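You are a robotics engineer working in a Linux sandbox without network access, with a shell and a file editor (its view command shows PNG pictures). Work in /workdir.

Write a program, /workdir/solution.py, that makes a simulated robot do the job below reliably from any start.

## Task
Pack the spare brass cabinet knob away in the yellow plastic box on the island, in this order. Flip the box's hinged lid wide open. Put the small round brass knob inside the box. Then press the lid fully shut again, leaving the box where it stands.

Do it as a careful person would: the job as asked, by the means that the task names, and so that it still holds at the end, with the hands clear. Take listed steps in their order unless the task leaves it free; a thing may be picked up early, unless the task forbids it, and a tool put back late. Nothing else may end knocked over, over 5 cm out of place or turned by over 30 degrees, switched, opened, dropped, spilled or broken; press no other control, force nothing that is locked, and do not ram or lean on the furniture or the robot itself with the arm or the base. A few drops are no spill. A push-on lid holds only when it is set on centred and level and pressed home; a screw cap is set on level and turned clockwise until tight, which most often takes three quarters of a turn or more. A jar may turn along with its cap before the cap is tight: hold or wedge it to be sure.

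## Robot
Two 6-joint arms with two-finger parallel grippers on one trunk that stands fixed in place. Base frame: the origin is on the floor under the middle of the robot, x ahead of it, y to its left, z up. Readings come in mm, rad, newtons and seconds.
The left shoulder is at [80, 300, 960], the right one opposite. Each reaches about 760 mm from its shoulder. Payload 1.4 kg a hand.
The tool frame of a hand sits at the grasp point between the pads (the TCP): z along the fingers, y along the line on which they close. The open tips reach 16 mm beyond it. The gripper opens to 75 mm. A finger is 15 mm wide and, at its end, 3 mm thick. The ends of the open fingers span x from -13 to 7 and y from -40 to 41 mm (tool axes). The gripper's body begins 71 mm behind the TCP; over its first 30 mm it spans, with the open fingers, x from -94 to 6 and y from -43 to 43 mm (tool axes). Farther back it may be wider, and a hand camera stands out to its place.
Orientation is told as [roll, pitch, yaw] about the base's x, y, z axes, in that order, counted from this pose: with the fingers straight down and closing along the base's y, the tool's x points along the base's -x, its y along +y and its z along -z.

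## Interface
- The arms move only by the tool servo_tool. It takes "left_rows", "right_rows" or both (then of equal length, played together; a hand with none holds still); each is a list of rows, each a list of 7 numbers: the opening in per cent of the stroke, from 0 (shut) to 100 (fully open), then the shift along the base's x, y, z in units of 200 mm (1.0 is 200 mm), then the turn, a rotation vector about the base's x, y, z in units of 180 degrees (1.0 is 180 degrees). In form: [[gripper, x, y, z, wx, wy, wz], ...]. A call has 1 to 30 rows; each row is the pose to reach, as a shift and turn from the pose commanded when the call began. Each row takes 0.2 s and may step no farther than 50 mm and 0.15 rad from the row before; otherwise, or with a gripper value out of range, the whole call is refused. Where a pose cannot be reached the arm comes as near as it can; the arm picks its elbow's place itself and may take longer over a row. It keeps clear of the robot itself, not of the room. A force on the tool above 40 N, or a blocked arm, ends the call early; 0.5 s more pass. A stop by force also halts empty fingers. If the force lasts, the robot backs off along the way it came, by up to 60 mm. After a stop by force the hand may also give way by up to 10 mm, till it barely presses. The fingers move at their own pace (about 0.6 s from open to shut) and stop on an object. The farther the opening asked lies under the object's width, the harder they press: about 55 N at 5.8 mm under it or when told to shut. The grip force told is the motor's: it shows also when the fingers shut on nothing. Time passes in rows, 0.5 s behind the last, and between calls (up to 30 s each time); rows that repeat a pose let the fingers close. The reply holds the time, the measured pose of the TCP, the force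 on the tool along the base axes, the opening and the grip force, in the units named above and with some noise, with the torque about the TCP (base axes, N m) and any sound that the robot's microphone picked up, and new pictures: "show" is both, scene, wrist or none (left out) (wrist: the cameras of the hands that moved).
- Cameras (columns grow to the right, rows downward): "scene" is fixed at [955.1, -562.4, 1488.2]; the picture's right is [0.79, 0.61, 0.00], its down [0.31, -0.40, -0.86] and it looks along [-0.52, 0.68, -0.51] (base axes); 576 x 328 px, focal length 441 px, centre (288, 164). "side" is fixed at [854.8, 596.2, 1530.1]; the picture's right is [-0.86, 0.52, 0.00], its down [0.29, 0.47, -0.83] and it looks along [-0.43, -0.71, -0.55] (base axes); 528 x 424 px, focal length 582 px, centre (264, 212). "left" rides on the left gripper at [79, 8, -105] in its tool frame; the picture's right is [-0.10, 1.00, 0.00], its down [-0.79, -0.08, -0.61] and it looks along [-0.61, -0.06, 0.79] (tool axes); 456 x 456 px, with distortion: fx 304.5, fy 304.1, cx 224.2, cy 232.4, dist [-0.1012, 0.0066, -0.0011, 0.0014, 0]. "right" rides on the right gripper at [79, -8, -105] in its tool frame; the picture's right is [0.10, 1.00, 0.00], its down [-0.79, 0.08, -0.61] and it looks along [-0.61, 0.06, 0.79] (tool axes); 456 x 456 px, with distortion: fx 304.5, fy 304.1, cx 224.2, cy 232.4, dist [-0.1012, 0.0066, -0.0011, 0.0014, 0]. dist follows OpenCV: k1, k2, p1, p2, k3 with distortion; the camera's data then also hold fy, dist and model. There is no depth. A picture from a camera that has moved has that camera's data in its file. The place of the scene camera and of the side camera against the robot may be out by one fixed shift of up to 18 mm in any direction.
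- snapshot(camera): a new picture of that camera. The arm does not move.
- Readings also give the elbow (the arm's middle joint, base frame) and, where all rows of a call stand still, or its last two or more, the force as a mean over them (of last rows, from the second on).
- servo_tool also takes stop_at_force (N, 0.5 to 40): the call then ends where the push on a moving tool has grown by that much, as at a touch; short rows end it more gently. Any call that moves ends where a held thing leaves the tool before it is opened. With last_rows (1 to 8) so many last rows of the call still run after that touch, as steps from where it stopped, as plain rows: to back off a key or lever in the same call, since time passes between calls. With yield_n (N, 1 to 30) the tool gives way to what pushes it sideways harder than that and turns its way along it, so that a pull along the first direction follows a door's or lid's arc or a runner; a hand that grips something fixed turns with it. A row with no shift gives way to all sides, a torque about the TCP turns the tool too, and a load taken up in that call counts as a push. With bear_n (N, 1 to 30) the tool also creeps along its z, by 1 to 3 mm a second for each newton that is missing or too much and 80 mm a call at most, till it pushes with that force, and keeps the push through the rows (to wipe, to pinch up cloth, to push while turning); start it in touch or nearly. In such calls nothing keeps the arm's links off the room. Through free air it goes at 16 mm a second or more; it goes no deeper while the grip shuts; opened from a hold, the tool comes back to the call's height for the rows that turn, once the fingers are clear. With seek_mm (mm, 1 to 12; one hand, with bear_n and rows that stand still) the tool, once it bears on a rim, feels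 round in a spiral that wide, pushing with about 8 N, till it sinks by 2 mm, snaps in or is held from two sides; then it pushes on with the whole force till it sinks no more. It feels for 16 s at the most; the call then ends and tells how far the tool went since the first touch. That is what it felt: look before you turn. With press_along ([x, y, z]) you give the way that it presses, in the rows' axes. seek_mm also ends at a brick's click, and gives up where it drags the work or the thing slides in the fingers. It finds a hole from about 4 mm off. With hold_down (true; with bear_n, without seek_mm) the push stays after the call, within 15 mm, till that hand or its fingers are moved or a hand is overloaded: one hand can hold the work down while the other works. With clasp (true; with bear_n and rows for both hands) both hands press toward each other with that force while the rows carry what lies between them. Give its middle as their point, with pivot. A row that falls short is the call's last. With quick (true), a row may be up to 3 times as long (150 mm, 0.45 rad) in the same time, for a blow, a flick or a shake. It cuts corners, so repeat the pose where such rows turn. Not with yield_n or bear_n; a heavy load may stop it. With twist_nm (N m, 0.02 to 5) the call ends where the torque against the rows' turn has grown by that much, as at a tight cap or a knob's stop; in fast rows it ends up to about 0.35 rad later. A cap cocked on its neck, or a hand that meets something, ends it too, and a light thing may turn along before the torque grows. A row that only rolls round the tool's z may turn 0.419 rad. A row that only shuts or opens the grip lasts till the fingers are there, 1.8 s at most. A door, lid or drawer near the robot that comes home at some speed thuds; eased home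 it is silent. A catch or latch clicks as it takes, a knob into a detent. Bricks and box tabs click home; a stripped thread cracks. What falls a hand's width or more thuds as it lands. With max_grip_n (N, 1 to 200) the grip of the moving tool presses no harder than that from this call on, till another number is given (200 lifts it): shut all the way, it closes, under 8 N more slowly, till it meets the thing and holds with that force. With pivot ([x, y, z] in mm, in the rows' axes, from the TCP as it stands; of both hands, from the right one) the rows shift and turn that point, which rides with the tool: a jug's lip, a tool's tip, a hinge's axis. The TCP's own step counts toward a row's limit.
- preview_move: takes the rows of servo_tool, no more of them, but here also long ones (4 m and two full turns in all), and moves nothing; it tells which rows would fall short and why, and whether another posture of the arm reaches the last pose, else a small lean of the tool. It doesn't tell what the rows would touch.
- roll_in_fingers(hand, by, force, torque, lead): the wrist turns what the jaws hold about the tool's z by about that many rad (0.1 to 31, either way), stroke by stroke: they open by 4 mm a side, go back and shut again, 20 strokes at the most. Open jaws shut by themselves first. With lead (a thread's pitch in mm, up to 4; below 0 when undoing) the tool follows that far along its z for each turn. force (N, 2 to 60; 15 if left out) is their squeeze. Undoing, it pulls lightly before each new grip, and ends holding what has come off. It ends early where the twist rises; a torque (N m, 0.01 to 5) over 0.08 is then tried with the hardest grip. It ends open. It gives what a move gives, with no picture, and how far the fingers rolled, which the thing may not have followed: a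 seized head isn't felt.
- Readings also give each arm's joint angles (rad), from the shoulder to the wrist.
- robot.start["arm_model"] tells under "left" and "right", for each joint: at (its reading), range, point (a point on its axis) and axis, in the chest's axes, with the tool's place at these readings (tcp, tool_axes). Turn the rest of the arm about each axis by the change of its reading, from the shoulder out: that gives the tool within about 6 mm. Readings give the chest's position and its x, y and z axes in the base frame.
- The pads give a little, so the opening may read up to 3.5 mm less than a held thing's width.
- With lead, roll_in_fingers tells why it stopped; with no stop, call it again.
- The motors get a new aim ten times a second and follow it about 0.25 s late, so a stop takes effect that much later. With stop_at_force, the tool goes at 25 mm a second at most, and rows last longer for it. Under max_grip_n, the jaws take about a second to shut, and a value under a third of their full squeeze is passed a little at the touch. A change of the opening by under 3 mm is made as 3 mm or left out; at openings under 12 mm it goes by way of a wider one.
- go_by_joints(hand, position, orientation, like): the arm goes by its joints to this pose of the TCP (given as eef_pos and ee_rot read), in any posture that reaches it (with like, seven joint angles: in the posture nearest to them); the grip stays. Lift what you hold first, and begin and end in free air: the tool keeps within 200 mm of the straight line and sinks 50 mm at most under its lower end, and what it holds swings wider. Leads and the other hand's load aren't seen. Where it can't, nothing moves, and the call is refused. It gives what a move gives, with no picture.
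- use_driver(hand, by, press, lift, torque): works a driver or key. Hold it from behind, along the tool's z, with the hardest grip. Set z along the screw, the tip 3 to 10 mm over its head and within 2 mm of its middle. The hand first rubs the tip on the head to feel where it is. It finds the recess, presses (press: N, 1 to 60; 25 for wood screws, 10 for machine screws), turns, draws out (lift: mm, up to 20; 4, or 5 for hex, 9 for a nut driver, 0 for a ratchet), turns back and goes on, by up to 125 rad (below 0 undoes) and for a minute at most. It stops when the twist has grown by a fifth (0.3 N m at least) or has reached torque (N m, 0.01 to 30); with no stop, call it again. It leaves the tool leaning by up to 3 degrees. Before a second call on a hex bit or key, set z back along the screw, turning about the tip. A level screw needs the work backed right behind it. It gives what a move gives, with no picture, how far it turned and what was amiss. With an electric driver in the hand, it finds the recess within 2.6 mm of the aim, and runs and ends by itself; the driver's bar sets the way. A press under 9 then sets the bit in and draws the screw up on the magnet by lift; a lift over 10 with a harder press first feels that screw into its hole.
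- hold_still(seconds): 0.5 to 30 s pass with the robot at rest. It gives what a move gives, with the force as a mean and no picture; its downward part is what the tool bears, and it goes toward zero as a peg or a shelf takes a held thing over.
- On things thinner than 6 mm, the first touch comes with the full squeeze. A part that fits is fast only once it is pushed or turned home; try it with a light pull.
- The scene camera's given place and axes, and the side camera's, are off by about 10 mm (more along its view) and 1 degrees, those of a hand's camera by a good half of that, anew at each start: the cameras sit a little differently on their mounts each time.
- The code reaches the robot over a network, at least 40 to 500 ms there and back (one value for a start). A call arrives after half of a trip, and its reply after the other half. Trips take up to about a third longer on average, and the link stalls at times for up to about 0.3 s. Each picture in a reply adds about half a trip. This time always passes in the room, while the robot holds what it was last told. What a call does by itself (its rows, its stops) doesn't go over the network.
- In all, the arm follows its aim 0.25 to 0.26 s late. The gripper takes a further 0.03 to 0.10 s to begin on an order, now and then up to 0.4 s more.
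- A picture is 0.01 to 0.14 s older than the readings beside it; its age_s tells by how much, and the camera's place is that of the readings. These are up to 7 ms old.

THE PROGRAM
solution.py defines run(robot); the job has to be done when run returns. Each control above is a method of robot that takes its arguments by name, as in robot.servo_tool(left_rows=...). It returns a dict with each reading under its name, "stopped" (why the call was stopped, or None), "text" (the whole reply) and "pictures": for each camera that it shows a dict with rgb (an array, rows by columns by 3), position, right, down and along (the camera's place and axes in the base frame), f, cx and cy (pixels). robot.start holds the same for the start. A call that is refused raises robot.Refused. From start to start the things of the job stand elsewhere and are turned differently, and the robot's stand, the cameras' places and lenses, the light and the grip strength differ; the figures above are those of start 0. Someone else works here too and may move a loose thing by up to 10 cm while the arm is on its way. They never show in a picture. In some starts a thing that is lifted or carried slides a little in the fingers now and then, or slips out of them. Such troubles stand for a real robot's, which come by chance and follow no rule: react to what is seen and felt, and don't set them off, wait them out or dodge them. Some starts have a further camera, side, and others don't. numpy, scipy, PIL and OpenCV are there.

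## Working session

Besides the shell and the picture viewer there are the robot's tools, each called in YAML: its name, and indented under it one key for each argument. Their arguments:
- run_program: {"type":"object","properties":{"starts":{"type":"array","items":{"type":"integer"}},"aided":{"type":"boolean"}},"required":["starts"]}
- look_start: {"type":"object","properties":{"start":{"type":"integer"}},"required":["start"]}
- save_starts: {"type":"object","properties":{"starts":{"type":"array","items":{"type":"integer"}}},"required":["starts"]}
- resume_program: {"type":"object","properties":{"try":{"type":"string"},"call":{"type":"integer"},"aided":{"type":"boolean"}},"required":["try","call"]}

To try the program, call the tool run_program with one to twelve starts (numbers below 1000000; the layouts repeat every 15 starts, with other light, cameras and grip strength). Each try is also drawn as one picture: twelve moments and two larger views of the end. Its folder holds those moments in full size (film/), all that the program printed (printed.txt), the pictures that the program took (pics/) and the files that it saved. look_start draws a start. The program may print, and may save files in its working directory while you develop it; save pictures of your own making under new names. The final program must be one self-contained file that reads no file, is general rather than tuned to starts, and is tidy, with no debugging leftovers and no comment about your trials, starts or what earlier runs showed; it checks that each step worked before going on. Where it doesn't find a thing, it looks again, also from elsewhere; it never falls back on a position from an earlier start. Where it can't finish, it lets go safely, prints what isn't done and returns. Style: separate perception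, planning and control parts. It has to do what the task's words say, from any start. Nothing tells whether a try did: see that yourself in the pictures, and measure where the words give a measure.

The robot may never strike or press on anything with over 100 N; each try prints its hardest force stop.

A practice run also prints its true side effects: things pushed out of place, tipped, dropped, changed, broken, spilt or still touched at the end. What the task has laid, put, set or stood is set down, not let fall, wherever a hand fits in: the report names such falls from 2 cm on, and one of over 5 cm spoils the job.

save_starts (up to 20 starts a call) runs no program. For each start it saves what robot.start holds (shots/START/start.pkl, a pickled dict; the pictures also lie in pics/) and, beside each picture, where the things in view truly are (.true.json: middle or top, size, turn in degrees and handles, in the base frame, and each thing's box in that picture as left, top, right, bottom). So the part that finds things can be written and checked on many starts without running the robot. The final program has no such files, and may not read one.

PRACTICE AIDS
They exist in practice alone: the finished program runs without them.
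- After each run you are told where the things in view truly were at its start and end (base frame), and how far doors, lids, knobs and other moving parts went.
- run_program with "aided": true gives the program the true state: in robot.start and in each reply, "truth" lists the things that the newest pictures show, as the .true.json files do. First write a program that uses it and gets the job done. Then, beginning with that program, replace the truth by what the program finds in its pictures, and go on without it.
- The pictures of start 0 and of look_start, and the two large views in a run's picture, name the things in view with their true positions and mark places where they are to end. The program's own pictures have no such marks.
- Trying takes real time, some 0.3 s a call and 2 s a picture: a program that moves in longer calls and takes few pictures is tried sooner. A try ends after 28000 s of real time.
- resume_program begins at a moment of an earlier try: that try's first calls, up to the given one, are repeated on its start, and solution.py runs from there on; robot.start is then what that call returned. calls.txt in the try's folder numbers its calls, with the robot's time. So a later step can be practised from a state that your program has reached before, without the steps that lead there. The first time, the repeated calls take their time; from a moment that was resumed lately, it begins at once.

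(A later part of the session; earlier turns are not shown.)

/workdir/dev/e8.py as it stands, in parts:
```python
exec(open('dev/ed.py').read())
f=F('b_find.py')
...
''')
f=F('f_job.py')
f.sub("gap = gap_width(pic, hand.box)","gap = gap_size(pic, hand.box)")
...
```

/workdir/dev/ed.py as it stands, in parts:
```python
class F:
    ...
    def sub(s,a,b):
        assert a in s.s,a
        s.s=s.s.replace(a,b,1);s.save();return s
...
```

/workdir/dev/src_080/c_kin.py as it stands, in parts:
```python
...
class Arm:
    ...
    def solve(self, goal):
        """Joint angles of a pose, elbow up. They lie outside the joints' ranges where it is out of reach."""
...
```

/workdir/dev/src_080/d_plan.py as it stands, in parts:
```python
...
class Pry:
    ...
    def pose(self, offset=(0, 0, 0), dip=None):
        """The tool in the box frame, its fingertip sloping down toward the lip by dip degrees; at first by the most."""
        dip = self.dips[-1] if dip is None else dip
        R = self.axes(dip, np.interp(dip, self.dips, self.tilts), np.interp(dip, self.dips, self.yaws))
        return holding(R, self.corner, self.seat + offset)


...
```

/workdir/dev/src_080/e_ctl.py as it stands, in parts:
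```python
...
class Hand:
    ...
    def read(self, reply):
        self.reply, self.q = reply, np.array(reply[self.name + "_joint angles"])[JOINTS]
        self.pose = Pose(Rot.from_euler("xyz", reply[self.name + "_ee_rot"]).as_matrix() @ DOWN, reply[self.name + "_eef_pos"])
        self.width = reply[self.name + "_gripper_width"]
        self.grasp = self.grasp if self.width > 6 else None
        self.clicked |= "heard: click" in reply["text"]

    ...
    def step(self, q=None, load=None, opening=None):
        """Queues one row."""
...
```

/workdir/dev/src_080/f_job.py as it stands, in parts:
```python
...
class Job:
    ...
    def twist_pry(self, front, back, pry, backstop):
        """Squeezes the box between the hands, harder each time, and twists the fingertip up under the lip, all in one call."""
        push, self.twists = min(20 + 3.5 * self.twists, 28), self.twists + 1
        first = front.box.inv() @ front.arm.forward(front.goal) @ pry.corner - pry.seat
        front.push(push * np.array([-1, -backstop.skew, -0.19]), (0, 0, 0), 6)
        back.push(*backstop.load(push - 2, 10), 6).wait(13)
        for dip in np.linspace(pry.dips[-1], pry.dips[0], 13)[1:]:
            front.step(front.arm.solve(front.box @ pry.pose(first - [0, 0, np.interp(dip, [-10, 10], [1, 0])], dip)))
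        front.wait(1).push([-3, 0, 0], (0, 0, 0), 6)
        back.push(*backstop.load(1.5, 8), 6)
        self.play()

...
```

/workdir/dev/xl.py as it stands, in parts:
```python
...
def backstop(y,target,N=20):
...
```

```bash
cd /workdir; python3 - <<'EOF'
exec(open('dev/ed.py').read())
f=F('f_job.py')
f.sub('''        for dip in np.linspace(pry.dips[-1], pry.dips[0], 13)[1:]:
            front.step(front.arm.solve(front.box @ pry.pose(first - [0, 0, np.interp(dip, [-10, 10], [1, 0])], dip)))
''','''        for dip in np.linspace(pry.dips[-1], pry.dips[0], 13)[1:]:
            bite = np.interp(dip, [-34, -24, -8, 5], [0, 1, 1, 0])  # where the lip bears on the finger and would drive it off the rim
            force = push * np.array([-1, -backstop.skew - 0.1 * bite * pry.side, 0.11 * bite - 0.19])
            front.step(front.arm.solve(front.box @ pry.pose(first, dip)), np.r_[front.box.R @ force, 0, 0, 0])
''')
EOF
grep -n "def twist_pry" -A16 src/f_job.py; sh dev/mk.sh full; cat dev/ed.py
```

```text
385:    def twist_pry(self, front, back, pry, backstop):
386-        """Squeezes the box between the hands, harder each time, and twists the fingertip up under the lip, all in one call."""
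387-        push, self.twists = min(20 + 3.5 * self.twists, 28), self.twists + 1
388-        first = front.box.inv() @ front.arm.forward(front.goal) @ pry.corner - pry.seat
389-        front.push(push * np.array([-1, -backstop.skew, -0.19]), (0, 0, 0), 6)
390-        back.push(*backstop.load(push - 2, 10), 6).wait(13)
391-        for dip in np.linspace(pry.dips[-1], pry.dips[0], 13)[1:]:
392-            bite = np.interp(dip, [-34, -24, -8, 5], [0, 1, 1, 0])  # where the lip bears on the finger and would drive it off the rim
393-            force = push * np.array([-1, -backstop.skew - 0.1 * bite * pry.side, 0.11 * bite - 0.19])
394-            front.step(front.arm.solve(front.box @ pry.pose(first, dip)), np.r_[front.box.R @ force, 0, 0, 0])
395-        front.wait(1).push([-3, 0, 0], (0, 0, 0), 6)
396-        back.push(*backstop.load(1.5, 8), 6)
397-        self.play()
398-
399-    def unlatch(self):
400-        """One hand holds the box from behind while the other pries the lid off its catch."""
401-        ways = need(plan_unlatching(self.arms, self.box) or None, "the arms don't reach the catch")
class F:
    def __init__(s,f): s.f='/workdir/src/'+f;s.s=open(s.f).read()
    def sub(s,a,b):
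        assert a in s.s,a
        s.s=s.s.replace(a,b,1);s.save();return s
    def cut(s,a,b,new):
        i=s.s.index(a);j=s.s.index(b,i+1) if b else len(s.s)
        s.s=s.s[:i]+new+s.s[j:];s.save();return s
    def save(s): open(s.f,'w').write(s.s)
```

run_program:
  starts: [94,126,130,131,132,133,134,135,136,137,138,139]
  aided: true

```text
start 94: the program ran to its end; ended at 358 s after 174 calls; force stops 0; side effects: none; picture: runs/084_start94/film.png
truly, at the start (base frame, mm): lunch box lid middle [440.0, -27.0, 957.0], turned to -0.0 degrees (shut 0.0, open 105.0); brass cabinet knob middle [570.0, -206.0, 903.0], turned 2.0 degrees; lunch box middle [440.0, -30.0, 911.0], turned 170.0 degrees; shelf edge with loose banding middle [710.0, 350.0, 899.0], turned 90.0 degrees; undrilled drawer front middle [740.0, -320.0, 899.0], turned 88.0 degrees
truly, at the end (base frame, mm): lunch box lid middle [434.0, -22.0, 957.0], turned to -0.0 degrees (shut 0.0, open 105.0); brass cabinet knob middle [423.0, -38.0, 907.0], turned -6.0 degrees; lunch box middle [433.0, -24.0, 912.0], turned 169.0 degrees; shelf edge with loose banding middle [710.0, 350.0, 899.0], turned 90.0 degrees; undrilled drawer front middle [740.0, -320.0, 899.0], turned 88.0 degrees
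truly, parts that move: lunch box lid turns from 0 (shut) to 105 (open) degrees: -0 at the start, -0 to 105 on the way, -0 at the end; right pull hole mark slides from 0 (shut) to 18 (open) mm: 0 at the start, 0 to 0 on the way, 0 at the end
pried 1 0.05 -0.19  |box -7,8,1 -1d lid 2.5
pack_knob: stopped in row 10 (right hand): the held thing left the tool; the commanded pose is now the measured one
  failed  |box -7,6,1 -1d lid 105.0 heard: thud
REALIGN right True [-0.8 -0.8 -0.5]
REALIGN left True [-0.7 -0.  -1. ]
pack_knob: stopped in row 6 (right hand): the held thing left the tool; the commanded pose is now the measured one
  failed  |box -7,6,1 -1d lid 105.0
REALIGN right True [-0.1  0.2 -0.9]
REALIGN left True [-0.7  0.5 -0.7]
Done: the knob is in the box and the lid is latched.

start 126: the program ran to its end; ended at 406 s after 172 calls; force stops 0; side effects: none; picture: runs/084_start126/film.png
truly, at the start (base frame, mm): lunch box lid middle [514.0, 68.0, 957.0], turned to -0.0 degrees (shut 0.0, open 105.0); brass cabinet knob middle [486.0, -128.0, 903.0], turned 54.0 degrees; lunch box middle [515.0, 65.0, 911.0], turned -163.0 degrees; shelf edge with loose banding middle [710.0, 300.0, 899.0], turned 90.0 degrees; undrilled drawer front middle [740.0, -370.0, 899.0], turned 88.0 degrees
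truly, at the end (base frame, mm): lunch box lid middle [511.0, 68.0, 957.0], turned to -0.0 degrees (shut 0.0, open 105.0); brass cabinet knob middle [484.0, 64.0, 907.0], turned 80.0 degrees; lunch box middle [511.0, 66.0, 912.0], turned -164.0 degrees; shelf edge with loose banding middle [710.0, 300.0, 899.0], turned 90.0 degrees; undrilled drawer front middle [740.0, -370.0, 899.0], turned 88.0 degrees
truly, parts that move: lunch box lid turns from 0 (shut) to 105 (open) degrees: -0 at the start, -0 to 105 on the way, -0 at the end
open_lid: stopped in row 5 (right hand): the held thing left the tool; the commanded pose is now the measured one
  failed  |box -6,9,1 -2d lid 3.7
REALIGN left True [-0.3  1.2 -0.6]
REALIGN right True [-1.4 -1.5 -7.2]
pack_knob: the arm doesn't reach the knob
  failed  |box -5,5,1 -1d lid 105.0
relay -inf -inf None
pack_knob: the knob can't be taken while the lid is open
  failed  |box -5,5,1 -1d lid 2.6
relay -inf 1.79 right
Done: the knob is in the box and the lid is latched.

start 130: the program ran to its end; ended at 289 s after 129 calls; force stops 1, the hardest at 40 N; side effects: none; picture: runs/084_start130/film.png
truly, at the start (base frame, mm): lunch box lid middle [518.0, 81.0, 957.0], turned to -0.0 degrees (shut 0.0, open 105.0); brass cabinet knob middle [486.0, -77.0, 903.0], turned -112.0 degrees; lunch box middle [520.0, 82.0, 911.0], turned -65.0 degrees; shelf edge with loose banding middle [710.0, 350.0, 899.0], turned 90.0 degrees; undrilled drawer front middle [740.0, -320.0, 899.0], turned 88.0 degrees
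truly, at the end (base frame, mm): lunch box lid middle [516.0, 77.0, 957.0], turned to -0.0 degrees (shut 0.0, open 105.0); brass cabinet knob middle [470.0, 120.0, 907.0], turned -144.0 degrees; lunch box middle [518.0, 78.0, 912.0], turned -61.0 degrees; shelf edge with loose banding middle [710.0, 350.0, 899.0], turned 90.0 degrees; undrilled drawer front middle [740.0, -320.0, 899.0], turned 88.0 degrees
truly, parts that move: lunch box lid turns from 0 (shut) to 105 (open) degrees: -0 at the start, -0 to 105 on the way, -0 at the end
pried 1 0.05 3.44  |box -5,-5,1 4d lid 2.5
shut_lid: stopped in row 10 (left hand): the force on the tool passed its limit at 40 N (the readings are from after the stop); the commanded pose is 
  failed  |box -2,-4,1 4d lid -0.0 heard: click
REALIGN left True [-6.5  2.9 -4.2]
REALIGN right True [-0.1  0.8  1.7]
Done: the knob is in the box and the lid is latched.

start 131: the program ran to its end; ended at 241 s after 105 calls; force stops 0; side effects: none; picture: runs/084_start131/film.png
truly, at the start (base frame, mm): lunch box lid middle [517.0, -65.0, 957.0], turned to -0.0 degrees (shut 0.0, open 105.0); brass cabinet knob middle [567.0, -279.0, 903.0], turned -124.0 degrees; lunch box middle [516.0, -68.0, 911.0], turned 165.0 degrees; shelf edge with loose banding middle [710.0, 350.0, 899.0], turned 90.0 degrees; undrilled drawer front middle [740.0, -320.0, 899.0], turned 88.0 degrees
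truly, at the end (base frame, mm): lunch box lid middle [515.0, -70.0, 957.0], turned to -0.0 degrees (shut 0.0, open 105.0); brass cabinet knob middle [525.0, -76.0, 907.0], turned 155.0 degrees; lunch box middle [515.0, -72.0, 912.0], turned 166.0 degrees; shelf edge with loose banding middle [710.0, 350.0, 899.0], turned 90.0 degrees; undrilled drawer front middle [740.0, -320.0, 899.0], turned 88.0 degrees
truly, parts that move: lunch box lid turns from 0 (shut) to 105 (open) degrees: -0 at the start, -0 to 105 on the way, -0 at the end
pried 1 0.05 -0.18  |box 0,0,1 0d lid 2.5
Done: the knob is in the box and the lid is latched.

start 132: the program ran to its end; ended at 360 s after 164 calls; force stops 0; side effects: none; picture: runs/084_start132/film.png
truly, at the start (base frame, mm): lunch box lid middle [519.0, -78.0, 957.0], turned to -0.0 degrees (shut 0.0, open 105.0); brass cabinet knob middle [451.0, -317.0, 903.0], turned 156.0 degrees; lunch box middle [519.0, -75.0, 911.0], turned 9.0 degrees; shelf edge with loose banding middle [710.0, 300.0, 899.0], turned 90.0 degrees; undrilled drawer front middle [740.0, -370.0, 899.0], turned 88.0 degrees
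truly, at the end (base frame, mm): lunch box lid middle [520.0, -77.0, 957.0], turned to -0.0 degrees (shut 0.0, open 105.0); brass cabinet knob middle [494.0, -78.0, 907.0], turned -167.0 degrees; lunch box middle [520.0, -75.0, 912.0], turned 11.0 degrees; shelf edge with loose banding middle [710.0, 300.0, 899.0], turned 90.0 degrees; undrilled drawer front middle [740.0, -370.0, 899.0], turned 88.0 degrees
truly, parts that move: lunch box lid turns from 0 (shut) to 105 (open) degrees: -0 at the start, -0 to 105 on the way, -0 at the end
open_lid: stopped in row 3 (left hand): the held thing left the tool; the commanded pose is now the measured one
  failed  |box 0,-2,1 0d lid -0.0
REALIGN left True [-2.2  1.6 -5.9]
REALIGN right True [1.1 0.7 1.6]
pried 1 0.05 1.3  |box 2,-2,1 2d lid 2.5
Done: the knob is in the box and the lid is latched.

start 133: the program ran to its end; ended at 283 s after 128 calls; force stops 0; side effects: none; picture: runs/084_start133/film.png
truly, at the start (base frame, mm): lunch box lid middle [589.0, 83.0, 957.0], turned to -0.0 degrees (shut 0.0, open 105.0); brass cabinet knob middle [652.0, -89.0, 903.0], turned -84.0 degrees; lunch box middle [591.0, 82.0, 911.0], turned -117.0 degrees; shelf edge with loose banding middle [810.0, 350.0, 899.0], turned 90.0 degrees; undrilled drawer front middle [840.0, -320.0, 899.0], turned 88.0 degrees
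truly, at the end (base frame, mm): lunch box lid middle [593.0, 82.0, 957.0], turned to -0.0 degrees (shut 0.0, open 105.0); brass cabinet knob middle [583.0, 56.0, 907.0], turned -62.0 degrees; lunch box middle [595.0, 80.0, 912.0], turned -117.0 degrees
truly, parts that move: lunch box lid turns from 0 (shut) to 105 (open) degrees: -0 at the start, -0 to 105 on the way, -0 at the end
relay 0.89 1.64 right
pried 1 0.05 -0.56  |box 0,0,1 -1d lid 2.3
Done: the knob is in the box and the lid is latched.

start 134: the program ran to its end; ended at 269 s after 99 calls; force stops 0; side effects: none; picture: runs/084_start134/film.png
truly, at the start (base frame, mm): lunch box lid middle [498.0, 218.0, 957.0], turned to -0.0 degrees (shut 0.0, open 105.0); brass cabinet knob middle [486.0, -21.0, 903.0], turned -25.0 degrees; lunch box middle [499.0, 220.0, 911.0], turned -31.0 degrees
truly, at the end (base frame, mm): lunch box lid middle [500.0, 218.0, 957.0], turned to -0.0 degrees (shut 0.0, open 105.0); brass cabinet knob middle [505.0, 225.0, 907.0], turned -14.0 degrees; lunch box middle [501.0, 220.0, 912.0], turned -29.0 degrees; shelf edge with loose banding middle [760.0, 400.0, 899.0], turned 90.0 degrees
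truly, parts that move: lunch box lid turns from 0 (shut) to 105 (open) degrees: -0 at the start, -0 to 105 on the way, -0 at the end
pried 1 0.05 0.78  |box -1,-3,1 2d lid 2.5
Done: the knob is in the box and the lid is latched.

start 135: the program ran to its end; ended at 330 s after 132 calls; force stops 0; side effects: none; picture: runs/084_start135/film.png
truly, at the start (base frame, mm): lunch box lid middle [599.0, 82.0, 957.0], turned to -0.0 degrees (shut 0.0, open 105.0); brass cabinet knob middle [683.0, -89.0, 903.0], turned 7.0 degrees; lunch box middle [601.0, 80.0, 911.0], turned -143.0 degrees; shelf edge with loose banding middle [810.0, 350.0, 899.0], turned 90.0 degrees; undrilled drawer front middle [840.0, -320.0, 899.0], turned 88.0 degrees
truly, at the end (base frame, mm): lunch box lid middle [602.0, 78.0, 957.0], turned to -0.0 degrees (shut 0.0, open 105.0); brass cabinet knob middle [580.0, 60.0, 907.0], turned 64.0 degrees; lunch box middle [604.0, 76.0, 912.0], turned -142.0 degrees
truly, parts that move: lunch box lid turns from 0 (shut) to 105 (open) degrees: -0 at the start, -0 to 105 on the way, -0 at the end
relay -inf 1.56 right
pried 1 0.05 -0.31  |box 0,0,1 0d lid 2.5
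Done: the knob is in the box and the lid is latched.

start 136: the program ran to its end; ended at 864 s after 348 calls; force stops 0; side effects: none; picture: runs/084_start136/film.png
truly, at the start (base frame, mm): lunch box lid middle [487.0, 127.0, 957.0], turned to -0.0 degrees (shut 0.0, open 105.0); brass cabinet knob middle [563.0, -275.0, 903.0], turned 121.0 degrees; lunch box middle [489.0, 128.0, 911.0], turned -68.0 degrees; shelf edge with loose banding middle [710.0, 350.0, 899.0], turned 90.0 degrees; undrilled drawer front middle [740.0, -320.0, 899.0], turned 88.0 degrees
truly, at the end (base frame, mm): lunch box lid middle [476.0, 121.0, 957.0], turned to -0.0 degrees (shut 0.0, open 105.0); brass cabinet knob middle [477.0, 124.0, 907.0], turned 126.0 degrees; lunch box middle [478.0, 122.0, 912.0], turned -66.0 degrees; shelf edge with loose banding middle [710.0, 350.0, 899.0], turned 90.0 degrees; undrilled drawer front middle [740.0, -320.0, 899.0], turned 88.0 degrees
truly, parts that move: lunch box lid turns from 0 (shut) to 105 (open) degrees: -0 at the start, -0 to 105 on the way, -0 at the end
pried 1 0.05 0.3  |box -15,-8,1 0d lid 2.4
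pack_knob: stopped in row 7 (right hand): the held thing left the tool; the commanded pose is now the measured one
  failed  |box -11,-6,1 0d lid 105.0
REALIGN right True [ 0.8  1.  -0.1]
REALIGN left True [ 0.3 -0.7 -2.5]
pack_knob: the fingers missed the knob
  failed  |box -11,-6,1 0d lid 105.0
pack_knob: stopped in row 3 (right hand): the held thing left the tool; the commanded pose is now the measured one
  failed  |box -11,-6,1 0d lid 105.0
REALIGN right True [-1.7 -0.2 -2. ]
REALIGN left True [-0.2 -0.2  1.3]
pack_knob: stopped in row 4 (right hand): the held thing left the tool; the commanded pose is now the measured one
  failed  |box -11,-6,1 0d lid 105.0
REALIGN right True [-3.1  1.4 -1.4]
REALIGN left True [-0.8 -0.4  0.5]
pack_knob: the knob can't be taken while the lid is open
  failed  |box -11,-6,1 0d lid -0.0
relay -inf 1.89 right
pack_knob: the fingers missed the knob
  failed  |box -11,-6,1 0d lid -0.0
relay -inf 1.88 right
pried 2 0.05 0.05  |box -14,-8,1 1d lid 2.5
pack_knob: stopped in row 3 (left hand): the held thing left the tool; the commanded pose is now the measured one
  failed  |box -11,-6,1 2d lid 105.0
REALIGN left True [-4.2 -0.1 -1.5]
REALIGN right True [-0.5 -0.   0.7]
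pack_knob: stopped in row 7 (right hand): the held thing left the tool; the commanded pose is now the measured one
  failed  |box -11,-6,1 2d lid 105.0
REALIGN right True [-1.   0.7 -1. ]
REALIGN left True [-0.1 -1.   0.7]
Done: the knob is in the box and the lid is latched.

start 137: the program ran to its end; ended at 290 s after 131 calls; force stops 1, the hardest at 40 N; side effects: none; picture: runs/084_start137/film.png
truly, at the start (base frame, mm): lunch box lid middle [510.0, 93.0, 957.0], turned to -0.0 degrees (shut 0.0, open 105.0); brass cabinet knob middle [580.0, -242.0, 903.0], turned 169.0 degrees; lunch box middle [510.0, 90.0, 911.0], turned -178.0 degrees; shelf edge with loose banding middle [710.0, 250.0, 899.0], turned 90.0 degrees
truly, at the end (base frame, mm): lunch box lid middle [511.0, 92.0, 957.0], turned to -0.0 degrees (shut 0.0, open 105.0); brass cabinet knob middle [484.0, 86.0, 907.0], turned -175.0 degrees; lunch box middle [511.0, 89.0, 912.0], turned -179.0 degrees; shelf edge with loose banding middle [710.0, 250.0, 899.0], turned 90.0 degrees; undrilled drawer front middle [740.0, -420.0, 899.0], turned 88.0 degrees
truly, parts that move: lunch box lid turns from 0 (shut) to 105 (open) degrees: -0 at the start, -0 to 105 on the way, -0 at the end
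pried 1 0.05 -0.94  |box 1,1,1 -1d lid 2.5
pack_knob: the knob has moved
  failed  |box 1,-1,1 -1d lid 105.0
shut_lid: stopped in row 8 (left hand): the force on the tool passed its limit at 40 N (the readings are from after the stop); the commanded pose is n
  failed  |box 1,-1,1 -1d lid -0.0 heard: click
REALIGN left True [-7.1  2.4 -5.9]
REALIGN right True [ 1.3  0.  -0.9]
Done: the knob is in the box and the lid is latched.

start 138: the program ran to its end; ended at 252 s after 100 calls; force stops 0; side effects: none; picture: runs/084_start138/film.png
truly, at the start (base frame, mm): lunch box lid middle [493.0, 148.0, 957.0], turned to -0.0 degrees (shut 0.0, open 105.0); brass cabinet knob middle [545.0, -100.0, 903.0], turned 18.0 degrees; lunch box middle [493.0, 145.0, 911.0], turned 173.0 degrees; shelf edge with loose banding middle [710.0, 350.0, 899.0], turned 90.0 degrees; undrilled drawer front middle [740.0, -320.0, 899.0], turned 88.0 degrees
truly, at the end (base frame, mm): lunch box lid middle [488.0, 151.0, 957.0], turned to -0.0 degrees (shut 0.0, open 105.0); brass cabinet knob middle [487.0, 152.0, 907.0], turned -34.0 degrees; lunch box middle [487.0, 149.0, 912.0], turned 175.0 degrees; shelf edge with loose banding middle [710.0, 350.0, 899.0], turned 90.0 degrees; undrilled drawer front middle [740.0, -320.0, 899.0], turned 88.0 degrees
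truly, parts that move: lunch box lid turns from 0 (shut) to 105 (open) degrees: -0 at the start, -0 to 105 on the way, -0 at the end
pried 1 0.05 1.64  |box -4,9,1 2d lid 2.5
Done: the knob is in the box and the lid is latched.

start 139: the program ran to its end; ended at 275 s after 115 calls; force stops 1, the hardest at 40 N; side effects: none; picture: runs/084_start139/film.png
truly, at the start (base frame, mm): lunch box lid middle [440.0, -27.0, 957.0], turned to -0.0 degrees (shut 0.0, open 105.0); brass cabinet knob middle [570.0, -206.0, 903.0], turned 2.0 degrees; lunch box middle [440.0, -30.0, 911.0], turned 170.0 degrees; shelf edge with loose banding middle [710.0, 350.0, 899.0], turned 90.0 degrees; undrilled drawer front middle [740.0, -320.0, 899.0], turned 88.0 degrees
truly, at the end (base frame, mm): lunch box lid middle [433.0, -28.0, 957.0], turned to -0.0 degrees (shut 0.0, open 105.0); brass cabinet knob middle [550.0, -229.0, 903.0], turned 14.0 degrees; lunch box middle [433.0, -30.0, 912.0], turned 170.0 degrees; shelf edge with loose banding middle [710.0, 350.0, 899.0], turned 90.0 degrees; undrilled drawer front middle [740.0, -320.0, 899.0], turned 88.0 degrees
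truly, parts that move: lunch box lid turns from 0 (shut) to 105 (open) degrees: -0 at the start, -0 to 105 on the way, -0 at the end
pried 1 0.05 0.35  |box -7,5,1 0d lid 2.5
pack_knob: the fingers missed the knob
  failed  |box -7,0,1 0d lid 105.0
shut_lid: stopped in row 10 (left hand): the force on the tool passed its limit at 40 N (the readings are from after the stop); the commanded pose is 
  failed  |box -7,0,1 0d lid -0.0 heard: click
REALIGN left True [-6.5  2.4 -4.6]
REALIGN right True [ 0.7  0.4 -1. ]
Done: the knob is in the box and the lid is latched.
```

```bash
cd /workdir; sed -n '/== open_lid/,$p' runs/084_start139/log.txt | cut -c1-170; ls runs/084_start139/pics | tr '\n' ' '; cat dev/mm.py
```

```text
== open_lid 118.2
  closer [ 563.5 -203.5  890. ] [ 563.5 -203.5  890. ] True
pack right 3.01
  at knob [-2.9 -1.  20.1]  |box -7,0,1 0d lid 105.0
  at knob [-7.5 -8.4  3.4]  |box -7,0,1 0d lid 105.0
  at knob [ 2.   0.4 -0.3]  |box -7,0,1 0d lid 105.0
  grip 0.0  |box -7,0,1 0d lid 105.0
pack_knob: the fingers missed the knob
  failed  |box -7,0,1 0d lid 105.0
box [9.3 3.7] 0.48 0.87 45 2.0 1.83
box [  0.1 -19.5] -1.69 0.92 119 2.0 1.83
  peaks [(0.09, array([ 732., -392.,  890.])), (0.07, array([ 744., -296.,  890.]))]
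  peaks [(0.07, array([ 348., -258.,  890.]))]
  inside 0.22 [-57.7 -96.2   3. ]
== pack_knob 187.4
plan_closing right 2.04
  tipped  |box -7,0,1 0d lid 2.6
plan_pressing left 1.31
  gaps 1.03 1.29
lid 0.0 0.05  |box -7,0,1 0d lid 2.6
  press 12 [-3.7  3.2 -4.3]  |box -7,0,1 0d lid 2.5
shut_lid: stopped in row 10 (left hand): the force on the tool passed its limit at 40 N (the readings are from after the stop); the commanded pose is now the measured one
  failed  |box -7,0,1 0d lid -0.0 heard: click
REALIGN left True [-6.5  2.4 -4.6]
REALIGN right True [ 0.7  0.4 -1. ]
box [13.   8.1] 0.38 0.74 48 2.0 0.05
box [ -0.9 -18. ] -1.39 0.86 132 2.0 0.05
plan_opening left 2.01
  gaps 0.0 0.0
lid 0.0 0.0  |box -7,0,1 0d lid -0.0
== shut_lid 264.6
box [13.2  7.8] 0.56 0.74 48 2.0 0.0
box [ -0.7 -18.3] -1.43 0.89 126 2.0 0.0
  off [ 0.6 -6.   0. ] -0.05
== restore_box 274.7
Done: the knob is in the box and the lid is latched.
000_left.json 000_left.png 000_right.json 000_right.png 000_scene.json 000_scene.png 000_side.json 000_side.png 002_left.json 002_left.png 003_right.json 003_right.png 004_scene.json 004_scene.png 006_right.json 006_right.png 010_left.json 010_left.png 014_right.json 014_right.png 017_scene.json 017_scene.png 018_side.json 018_side.png 020_right.json 020_right.png 023_right.json 023_right.png 033_left.json 033_left.png 036_left.json 036_left.png 038_left.json 038_left.png 045_left.json 045_left.png 051_left.json 051_left.png 056_left.json 056_left.png 060_left.json 060_left.png 068_left.json 068_left.png 072_right.json 072_right.png 075_right.json 075_right.png 077_right.json 077_right.png 080_right.json 080_right.png 084_right.json 084_right.png 090_right.json 090_right.png 093_right.json 093_right.png 099_scene.json 099_scene.png 101_right.json 101_right.png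 104_scene.json 104_scene.png 105_side.json 105_side.png 107_right.json 107_right.png 111_right.json 111_right.png 119_left.json 119_left.png 130_scene.json 130_scene.png 132_right.json 132_right.png 136_left.json 136_left.png 138_scene.json 138_scene.png 140_right.json 140_right.png import sys,cv2,numpy as np,glob
# mm.py run cols size name...
run,c,S=sys.argv[1],int(sys.argv[2]),int(sys.argv[3]);ims=[]
for n in sys.argv[4:]:
    f=sorted(glob.glob(f'/workdir/runs/{run}/{n}*.png') if '/' in n else glob.glob(f'/workdir/runs/{run}/pics/{n}*.png'))[0]
    im=cv2.imread(f);k=S/max(im.shape[:2]);im=cv2.resize(im,None,fx=k,fy=k,interpolation=cv2.INTER_AREA if k<1 else cv2.INTER_CUBIC)
    t=np.zeros((S,S,3),np.uint8);t[:im.shape[0],:im.shape[1]]=im[:S,:S];cv2.putText(t,f.split('/')[-1][:-4],(2,12),0,0.45,(255,0,255),1);ims.append(t)
while len(ims)%c: ims.append(0*ims[0])
cv2.imwrite('/workdir/dev/m.png',np.vstack([np.hstack(ims[i:i+c]) for i in range(0,len(ims),c)]))
```

```bash
cd /workdir; cat src/b_find.py
```

```text
TABLE_Z = 890.0
AREA = (330, 800), (-560, 560)  # where on the island the things of the job are looked for
FAR = 650.0  # from farther than this a camera shows no fine detail
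HALF_TURN = Pose(turn([0, 0, np.pi]))


def on_level(pic, pixels, z):
    """Where the rays through pixels meet a level plane."""
    d = pic.rays(pixels) @ pic.place.R.T
    return pic.place.p + d * ((z - pic.place.p[2]) / np.minimum(d[..., 2], -1e-3))[..., None]


def standing(x, y, yaw):
    return Pose(turn([0, 0, yaw]), [x, y, TABLE_Z])


def levelled(box, z=TABLE_Z):
    return standing(*box.p[:2], np.arctan2(box.R[1, 0], box.R[0, 0])).shifted([0, 0, z - TABLE_Z])


def facing_like(box, other):
    """A pose of the box, with front and back swapped if that makes it more like another."""
    return box if box.R[:, 0] @ other.R[:, 0] > 0 else box @ HALF_TURN


def box_mask(pic, box, angle=0.0):
    """The pixels that the box covers."""
    seen = pic.place.inv() @ box
    bodies = [X[X[:, 2] > 8] for X in (seen @ BASE, seen @ lid_pose(angle) @ LID) if X[:, 2].max() > 20]
    return pic.fill(*(cv2.convexHull(pic.pixels(X).astype(np.float32))[:, 0] for X in bodies)) > 0


def yellow_patches(pic):
    """Yellow patches on the island that are large enough to be the box: their masks and rough places."""
    for level in (0.2, 0.13, 0.07):
        yellow = grow(grow((pic.yellow > level) & (pic.hidden == 0), -1), 2)
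        _, labels, stats, centres = cv2.connectedComponentsWithStats(yellow.astype(np.uint8))
        for k in 1 + np.argsort(-stats[1:, cv2.CC_STAT_AREA])[:6]:
            middle = on_level(pic, centres[k], TABLE_Z + 42)
            size = stats[k, cv2.CC_STAT_AREA] * (norm(middle - pic.place.p) / pic.f[0]) ** 2
            if 6000 < size < 90000 and all(low < v < high for v, (low, high) in zip(middle, AREA)):
                yield labels == k, middle


def plausible(fit):
    """Whether enough edges match, and the picture is yellow, save for glare, where an open lid would stand."""
    if fit is None or fit.support < 0.45:
        return False
    pic = fit.pic
    yellow, glare = (pic.yellow > 0.05) | (pic.chroma[..., 1] < -0.8), pic.colour[..., 1] >= 235
    lid = box_mask(pic, fit.pose, fit.angle) & ~box_mask(pic, fit.pose) & (pic.hidden == 0) & (yellow | ~glare)
    return fit.angle < 1 or (lid.sum() > 50 and yellow[lid].mean() > 0.6)


def best_fit(fits):
    return max(filter(plausible, fits), key=lambda fit: fit.count * fit.support ** 2, default=None)


def search_box(pic, angle=0.0):
    """Finds the box anywhere on the island by its colour and outline. When it is shut, front and back may be swapped."""
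    fits = []
    for patch, middle in yellow_patches(pic):
        def overlap(x):
            mask = box_mask(pic, standing(*x), angle) & (pic.hidden == 0)
            return (mask & patch).sum() / (mask | patch).sum()

        moves = np.vstack([np.zeros(3), np.eye(3), -np.eye(3)]) * [1, 1, 0.012]
        guesses = [np.r_[middle[:2], yaw] for yaw in np.radians(np.arange(0, 360 if angle > 0.3 else 180, 15))]
        for size, kept in ((40, 4), (40, 4), (25, 3), (25, 2), (15, 2), (10, 1), (6, 1), (3, 1)):
            guesses = [max(x + size * moves, key=overlap) for x in sorted(guesses, key=overlap)[-kept:]]
        if overlap(guesses[0]) > 0.5:
            far = norm(middle - pic.place.p) > FAR
            options = dict(tilt=0.015, reaches=(10, 6, 4, 3, 3)) if far else dict(shift=30)
            fit = fit_box(pic, standing(*guesses[0]), angle, **options)
            if fit and not far and fit.support < 0.8:
                fit = fit_box(pic, fit.pose, angle)
            if fit and fit.support > 0.55:
                fits.append(fit)
                if fit.support > 0.8:
                    break
    return best_fit(fits)


def front_vote(pic, box):
    """Above zero if the pose has the box's front right, below if it is swapped: only the front has a catch plate."""
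    side = np.sign((box.inv() @ pic.place.p)[0])
    eye = box.inv() @ pic.place.p - [side * HALF_DEPTH, 0, 35]
    square, scale = side * unit(eye)[0], pic.f[0] / norm(eye)
    y, z = np.meshgrid(np.arange(-46, 47), np.arange(25, 35))
    wall = pic.place.inv() @ box @ np.stack([side * HALF_DEPTH + 0 * y, y, z], -1)
    line = np.log(pic.sample(pic.colour, pic.pixels(wall)) + 8).mean(0)
    edges = np.array([line[k - 8:k - 1].mean(0) - line[k + 2:k + 9].mean(0) for k in range(12, 81)])
    if square < 0.25 or np.isnan(edges).any() or (line[:, 1] - line[:, 2]).min() < 0.15:
        return 0.0
    contrast = max(norm(edges[k] - edges[k + 50]) - norm(edges[k] + edges[k + 50]) / 2 for k in range(19)) / 2
    return side * min(square * scale, 1.0) * np.clip((contrast - 0.14) / 0.07, -1, 1)


def lid_gap(pic, box):
    """The lid's angle by the gap under its front: AJAR, or 0 if there is only a thin seam; None if the picture doesn't tell."""
    seam, along = resample(ring(SEAM_Z, 0, 13), 1.0)
    eye = box.inv() @ pic.place.p - seam
    square = (unit(eye) * np.cross(along, [0, 0, 1])).sum(1)
    shown = (seam[:, 0] > 35) & (np.abs(seam[:, 1]) > 44) & (square > np.maximum(0.4 * norm(eye) / pic.f[0], 0.25))
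    strip = seam[shown] + np.arange(-9.5, 15.5, 0.5)[:, None, None] * [0, 0, 1]
    light = np.exp(pic.sample(pic.light, pic.pixels(pic.place.inv() @ box @ strip)))
    light = light[:, np.isfinite(light).all(0)]
    if light.shape[1] < 15:
        return None
    without_seam, without_gap = (cv2.morphologyEx(light, cv2.MORPH_CLOSE, np.ones((n, 1), np.uint8)) for n in (7, 21))
    gaps = 0.5 * np.maximum(0.85 - without_seam / without_gap, 0).sum(0)  # width times darkness, along the front
    log('  gaps', *np.percentile(gaps, [50, 85]))
    return AJAR if np.median(gaps) > 0.22 else 0.0 if np.percentile(gaps, 85) < 0.45 else None


def brass_on_island(pic, box, angle):
    """How much yellower than wood each pixel beside the box is."""
    covered, distance = box_mask(pic, box, angle), norm(box.p - pic.place.p)
    if distance > FAR:
        labels = cv2.connectedComponents(((pic.yellow > 0.2) | covered).astype(np.uint8))[1]
        covered = np.isin(labels, labels[covered])
    return np.where(grow(covered, 4 * pic.f[0] / distance + 2), np.nan, -(pic.chroma[..., 1] + 1.3 * pic.chroma[..., 0]))


def brass_in_box(pic, box):
    """How much redder or paler than the plastic each pixel inside the open box is, and how sharply it is shaded."""
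    opening = (pic.fill(pic.pixels(pic.place.inv() @ box @ ring(SEAM_Z, 4))) > 0) & (pic.hidden == 0)
    red, blue, light = np.moveaxis(pic.chroma - (np.median(pic.chroma[opening], 0) if opening.any() else 0), -1, 0)
    blur = 3 * pic.f[0] / norm(pic.place.p - box.p)
    smooth = gaussian_filter(light * opening, blur) / np.maximum(gaussian_filter(1.0 * opening, blur), 1e-3)
    brass = 2.5 * np.maximum(red, 0) + np.clip(0.6 * blue - 0.15, 0, 0.4)
    return np.where(opening, brass, np.nan), np.minimum(2 * np.abs(light - smooth), 0.3)


def search_knob(pic, brass, surface, area):
    """The likeliest places of the knob in an area of a surface's own frame, with their strength, best first."""
    xs, ys = (np.arange(low - 44, high + 44, 2.0) for low, high in area)
    places = surface @ np.stack(np.meshgrid(xs, ys, [9], indexing="ij"), -1)[:, :, 0]
    X = pic.place.inv() @ places
    plan = pic.sample(brass, pic.pixels(X))
    seen = (np.isfinite(plan) & (X[..., 2] > 50)).astype(np.float32)
    plan = (np.nan_to_num(plan) * seen).astype(np.float32)

    def mean(kernel, least):
        share = cv2.filter2D(seen, -1, kernel / kernel.sum())
        return np.where(share > least, cv2.filter2D(plan, -1, kernel / kernel.sum()) / np.maximum(share, 0.01), np.nan)

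    u, v = np.meshgrid(*[np.arange(-44, 45, 2.0)] * 2)
    r, sector = np.hypot(u, v), np.round(np.arctan2(v, u) / (np.pi / 4)) % 8
    around = np.sort(np.nan_to_num([mean(1.0 * ((r > 28) & (r < 44) & (sector == k)), 0.4) for k in range(8)], nan=-9), 0)
    strength = np.nan_to_num(mean(1.0 * (r < 13), 0.6) - around[-2]) * (around[-3] > -9)
    strength, places = strength[22:-22, 22:-22], places[22:-22, 22:-22]
    peaks = np.argwhere((strength == cv2.dilate(strength, np.ones((31, 31)))) & (strength > 0.05))
    return sorted(((strength[i, j], places[i, j] - [0, 0, 9]) for i, j in peaks), key=lambda peak: -peak[0])


def knob_patch(pic, brass, place):
    """Pixels about a place whose colour tells something, how surely each is brass, and the knob's radius and area there."""
    X = pic.place.inv() @ (place + [0, 0, 10])
    centre, radius = pic.pixels(X), 16 * pic.f[0] / max(X[2], 60)
    v, u = np.indices(brass.shape)
    off, known = np.hypot(u - centre[0], v - centre[1]) / radius, np.isfinite(brass) & (pic.hidden == 0)
    near, around = known & (off < 0.8), known & (off > 1.8) & (off < 3)
    if near.sum() < 30 or around.sum() < 30:
        return None
    ground, metal = np.median(brass[around]), np.percentile(brass[near], 70)
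    if metal < ground + 0.15:
        return None
    half, stride = min(0.45 * (metal - ground), 0.2), int(radius / 14) + 1
    share, glare = np.clip((brass - ground) / half - 0.5, 0, 1), grow(pic.colour[..., 1] > 225, 2)
    used = known & (off < 2.1) & (u % stride == 0) & (v % stride == 0) & ((share > 0.5) | ~glare)
    return np.c_[u[used], v[used]], share[used], radius, np.pi * (radius / stride) ** 2


def fit_knob(pic, brass, place, tolerance=0.3):
    """The knob's place from its silhouette in a close picture; None if it isn't there. A lying knob counts as a lower one."""
    patch = knob_patch(pic, brass, place)
    if patch is None:
        return None
    pixels, share, radius, area = patch
    extents, weight = pixels @ COMPASS.T, (0.85 + 0.15 * share) / np.sqrt(area)

    def beyond(pose):
        return np.min([(extents - (pic.pixels(pic.place.inv() @ pose @ part) @ COMPASS.T).max(0)).max(1) for part in KNOB], 0)

    def fit(pose, penalty):
        def moved(x):
            return Pose(turn(x[3:]) @ pose.R, pose.p + x[:3])

        def misses(x, blur):
            return np.r_[(0.5 - 0.5 * np.tanh(beyond(moved(x)) / blur) - share) * weight, x / [600, 600, 100, 0.7, 0.7, 5]]

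        x = np.zeros(6)
        for blur in (0.3 * radius, 0.12 * radius, 0.04 * radius + 0.3):
            x = least_squares(misses, x, args=(blur,), x_scale=[1, 1, 1, 0.03, 0.03, 0.03], max_nfev=12, xtol=1e-3, ftol=1e-3).x
        out = beyond(moved(x))
        wrong = ((out < 0) != (share > 0.5))[out < 0.4 * radius].sum() / max((out < 0).sum(), 1)
        return norm(misses(x, blur)) ** 2 + penalty, wrong if (out < 0).sum() > 0.25 * area else np.inf, moved(x)

    fits = [fit(Pose(p=place), 0)]
    if fits[0][1] > 0.12:
        upside_down = Pose(turn([np.pi, 0, 0]), place + [0, 0, 26])
        lying = [holding(turn([0, 0, a]) @ turn([0, 1.95, 0]), [0, 0, 9], place + [0, 0, 13]) for a in np.arange(6) * np.pi / 3]
        fits += [fit(pose, 0.03) for pose in [upside_down] + lying]
    _, wrong, pose = min(fits, key=lambda result: result[0])
    VERBOSE and log('  knob fit', fits[0][1], wrong, pose.p, pose.R[2, 2], len(extents))
    if wrong < tolerance:
        return np.r_[(pose @ [0, 0, 7])[:2], (pose @ np.vstack(KNOB))[:, 2].min() - 5 * (abs(pose.R[2, 2]) < 0.8)]


def knob_on_island(pic, box, angle, near=None, ruled_out=()):
    """The knob's place beside the box, or None. It is sought first near a given place."""
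    brass = brass_on_island(pic, box, angle)
    peaks = search_knob(pic, brass, Pose(p=(0, 0, TABLE_Z if near is None else near[2])), AREA)
    log('  peaks', [(round(float(a), 2), p) for a, p in peaks[:2]]) if near is None else None
    far = norm(pic.place.p - box.p) > FAR
    peaks = [peak for peak in peaks if all(norm(peak[1] - wrong) > (5 if far else 20) for wrong in ruled_out)]
    if far:
        return next((place for strength, place in peaks if strength > 0.25), None)
    peaks = [peak for peak in peaks[:4] if peak[0] > 0.2]
    for strength, place in peaks if near is None else sorted(peaks, key=lambda peak: norm(peak[1] - near)) + [(0.3, near)]:
        found = fit_knob(pic, brass, place, 0.85 * min(strength, 0.4))
        if found is not None:
            return found


def knob_in_box(pic, box):
    """The knob's place on the open box's floor, in the box frame, or None."""
    brass, shading = brass_in_box(pic, box)
    for strength, place in search_knob(pic, brass + shading, box.shifted([0, 0, FLOOR]), ((-58, 58), (-96, 96)))[:1]:
        log('  inside', strength, box.inv() @ place)
        if strength > 0.21:
            found = fit_knob(pic, brass, place)
            place = box.inv() @ (place if found is None or norm(found - place) > 30 else found)
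            return np.clip(place, [-46, -82, FLOOR - 5], [46, 82, FLOOR])


def find_edge(pics):
    """The x of the island's edge, where its top begins behind the yellower front face; infinite if it isn't seen."""
    xs, found = np.arange(280.0, 540, 2), [(0.03, np.inf)]
    for pic in pics:
        X = pic.place.inv() @ np.stack(np.meshgrid(xs, np.arange(-500, 500, 5), [TABLE_Z], indexing="ij"), -1)[:, :, 0]
        blue = np.where(X[..., 2] > 50, pic.sample(pic.chroma[..., 1], pic.pixels(X)), np.nan)
        steps = np.stack([blue[k:k + 6].mean(0) - blue[k - 6:k].mean(0) for k in range(6, len(xs) - 6)])
        found += zip(np.nansum(steps, 1) / (np.isfinite(steps).sum(1) + 10), xs[6:])
    return max(found)[1]


def fit_lid(pic, box):
    """Fits the box where it was, with its lid down or wide open, whichever the picture shows."""
    return best_fit([fit_box(pic, box), fit_box(pic, box, WIDE, swing=0.1)])


def locate_box(pic, last):
    """Finds the box, with its lid down or wide open: about where it was last seen, or else anywhere."""
    if last is None:
        return search_box(pic)
    fit = fit_lid(pic, last)
    return fit if fit and fit.support > 0.78 else best_fit([fit, search_box(pic), search_box(pic, WIDE)])
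```

```bash
cd /workdir; python3 dev/mm.py 084_start139 3 456 080_right 084_right 090_right 093_right 104_scene 105_side 107_right 111_right 101_right; sed -n '/^T\|9[0-9]\./p' runs/084_start139/calls.txt | head -0; grep -n "" runs/084_start139/calls.txt | sed -n 72,100p | cut -c1-140
```

```text
72:72 157.9 s servo_tool
73:73 159.2 s servo_tool
74:74 159.4 s snapshot
75:75 162.1 s servo_tool
76:76 163.8 s servo_tool
77:77 166.4 s servo_tool
78:78 170.1 s servo_tool
79:79 170.2 s snapshot
80:80 174.0 s servo_tool
81:81 174.2 s snapshot
82:82 179.2 s servo_tool
83:83 179.3 s snapshot
84:84 180.1 s snapshot
85:85 187.4 s servo_tool
86:86 187.6 s snapshot
87:87 197.3 s servo_tool
88:88 199.3 s servo_tool
89:89 199.5 s snapshot
90:90 205.2 s servo_tool
91:91 210.9 s servo_tool
92:92 213.6 s servo_tool
93:93 218.7 s servo_tool
94:94 222.8 s servo_tool
95:95 223.0 s snapshot
96:96 226.5 s servo_tool
97:97 228.6 s servo_tool
98:98 232.6 s servo_tool
99:99 235.2 s servo_tool
100:100 237.4 s servo_tool
```

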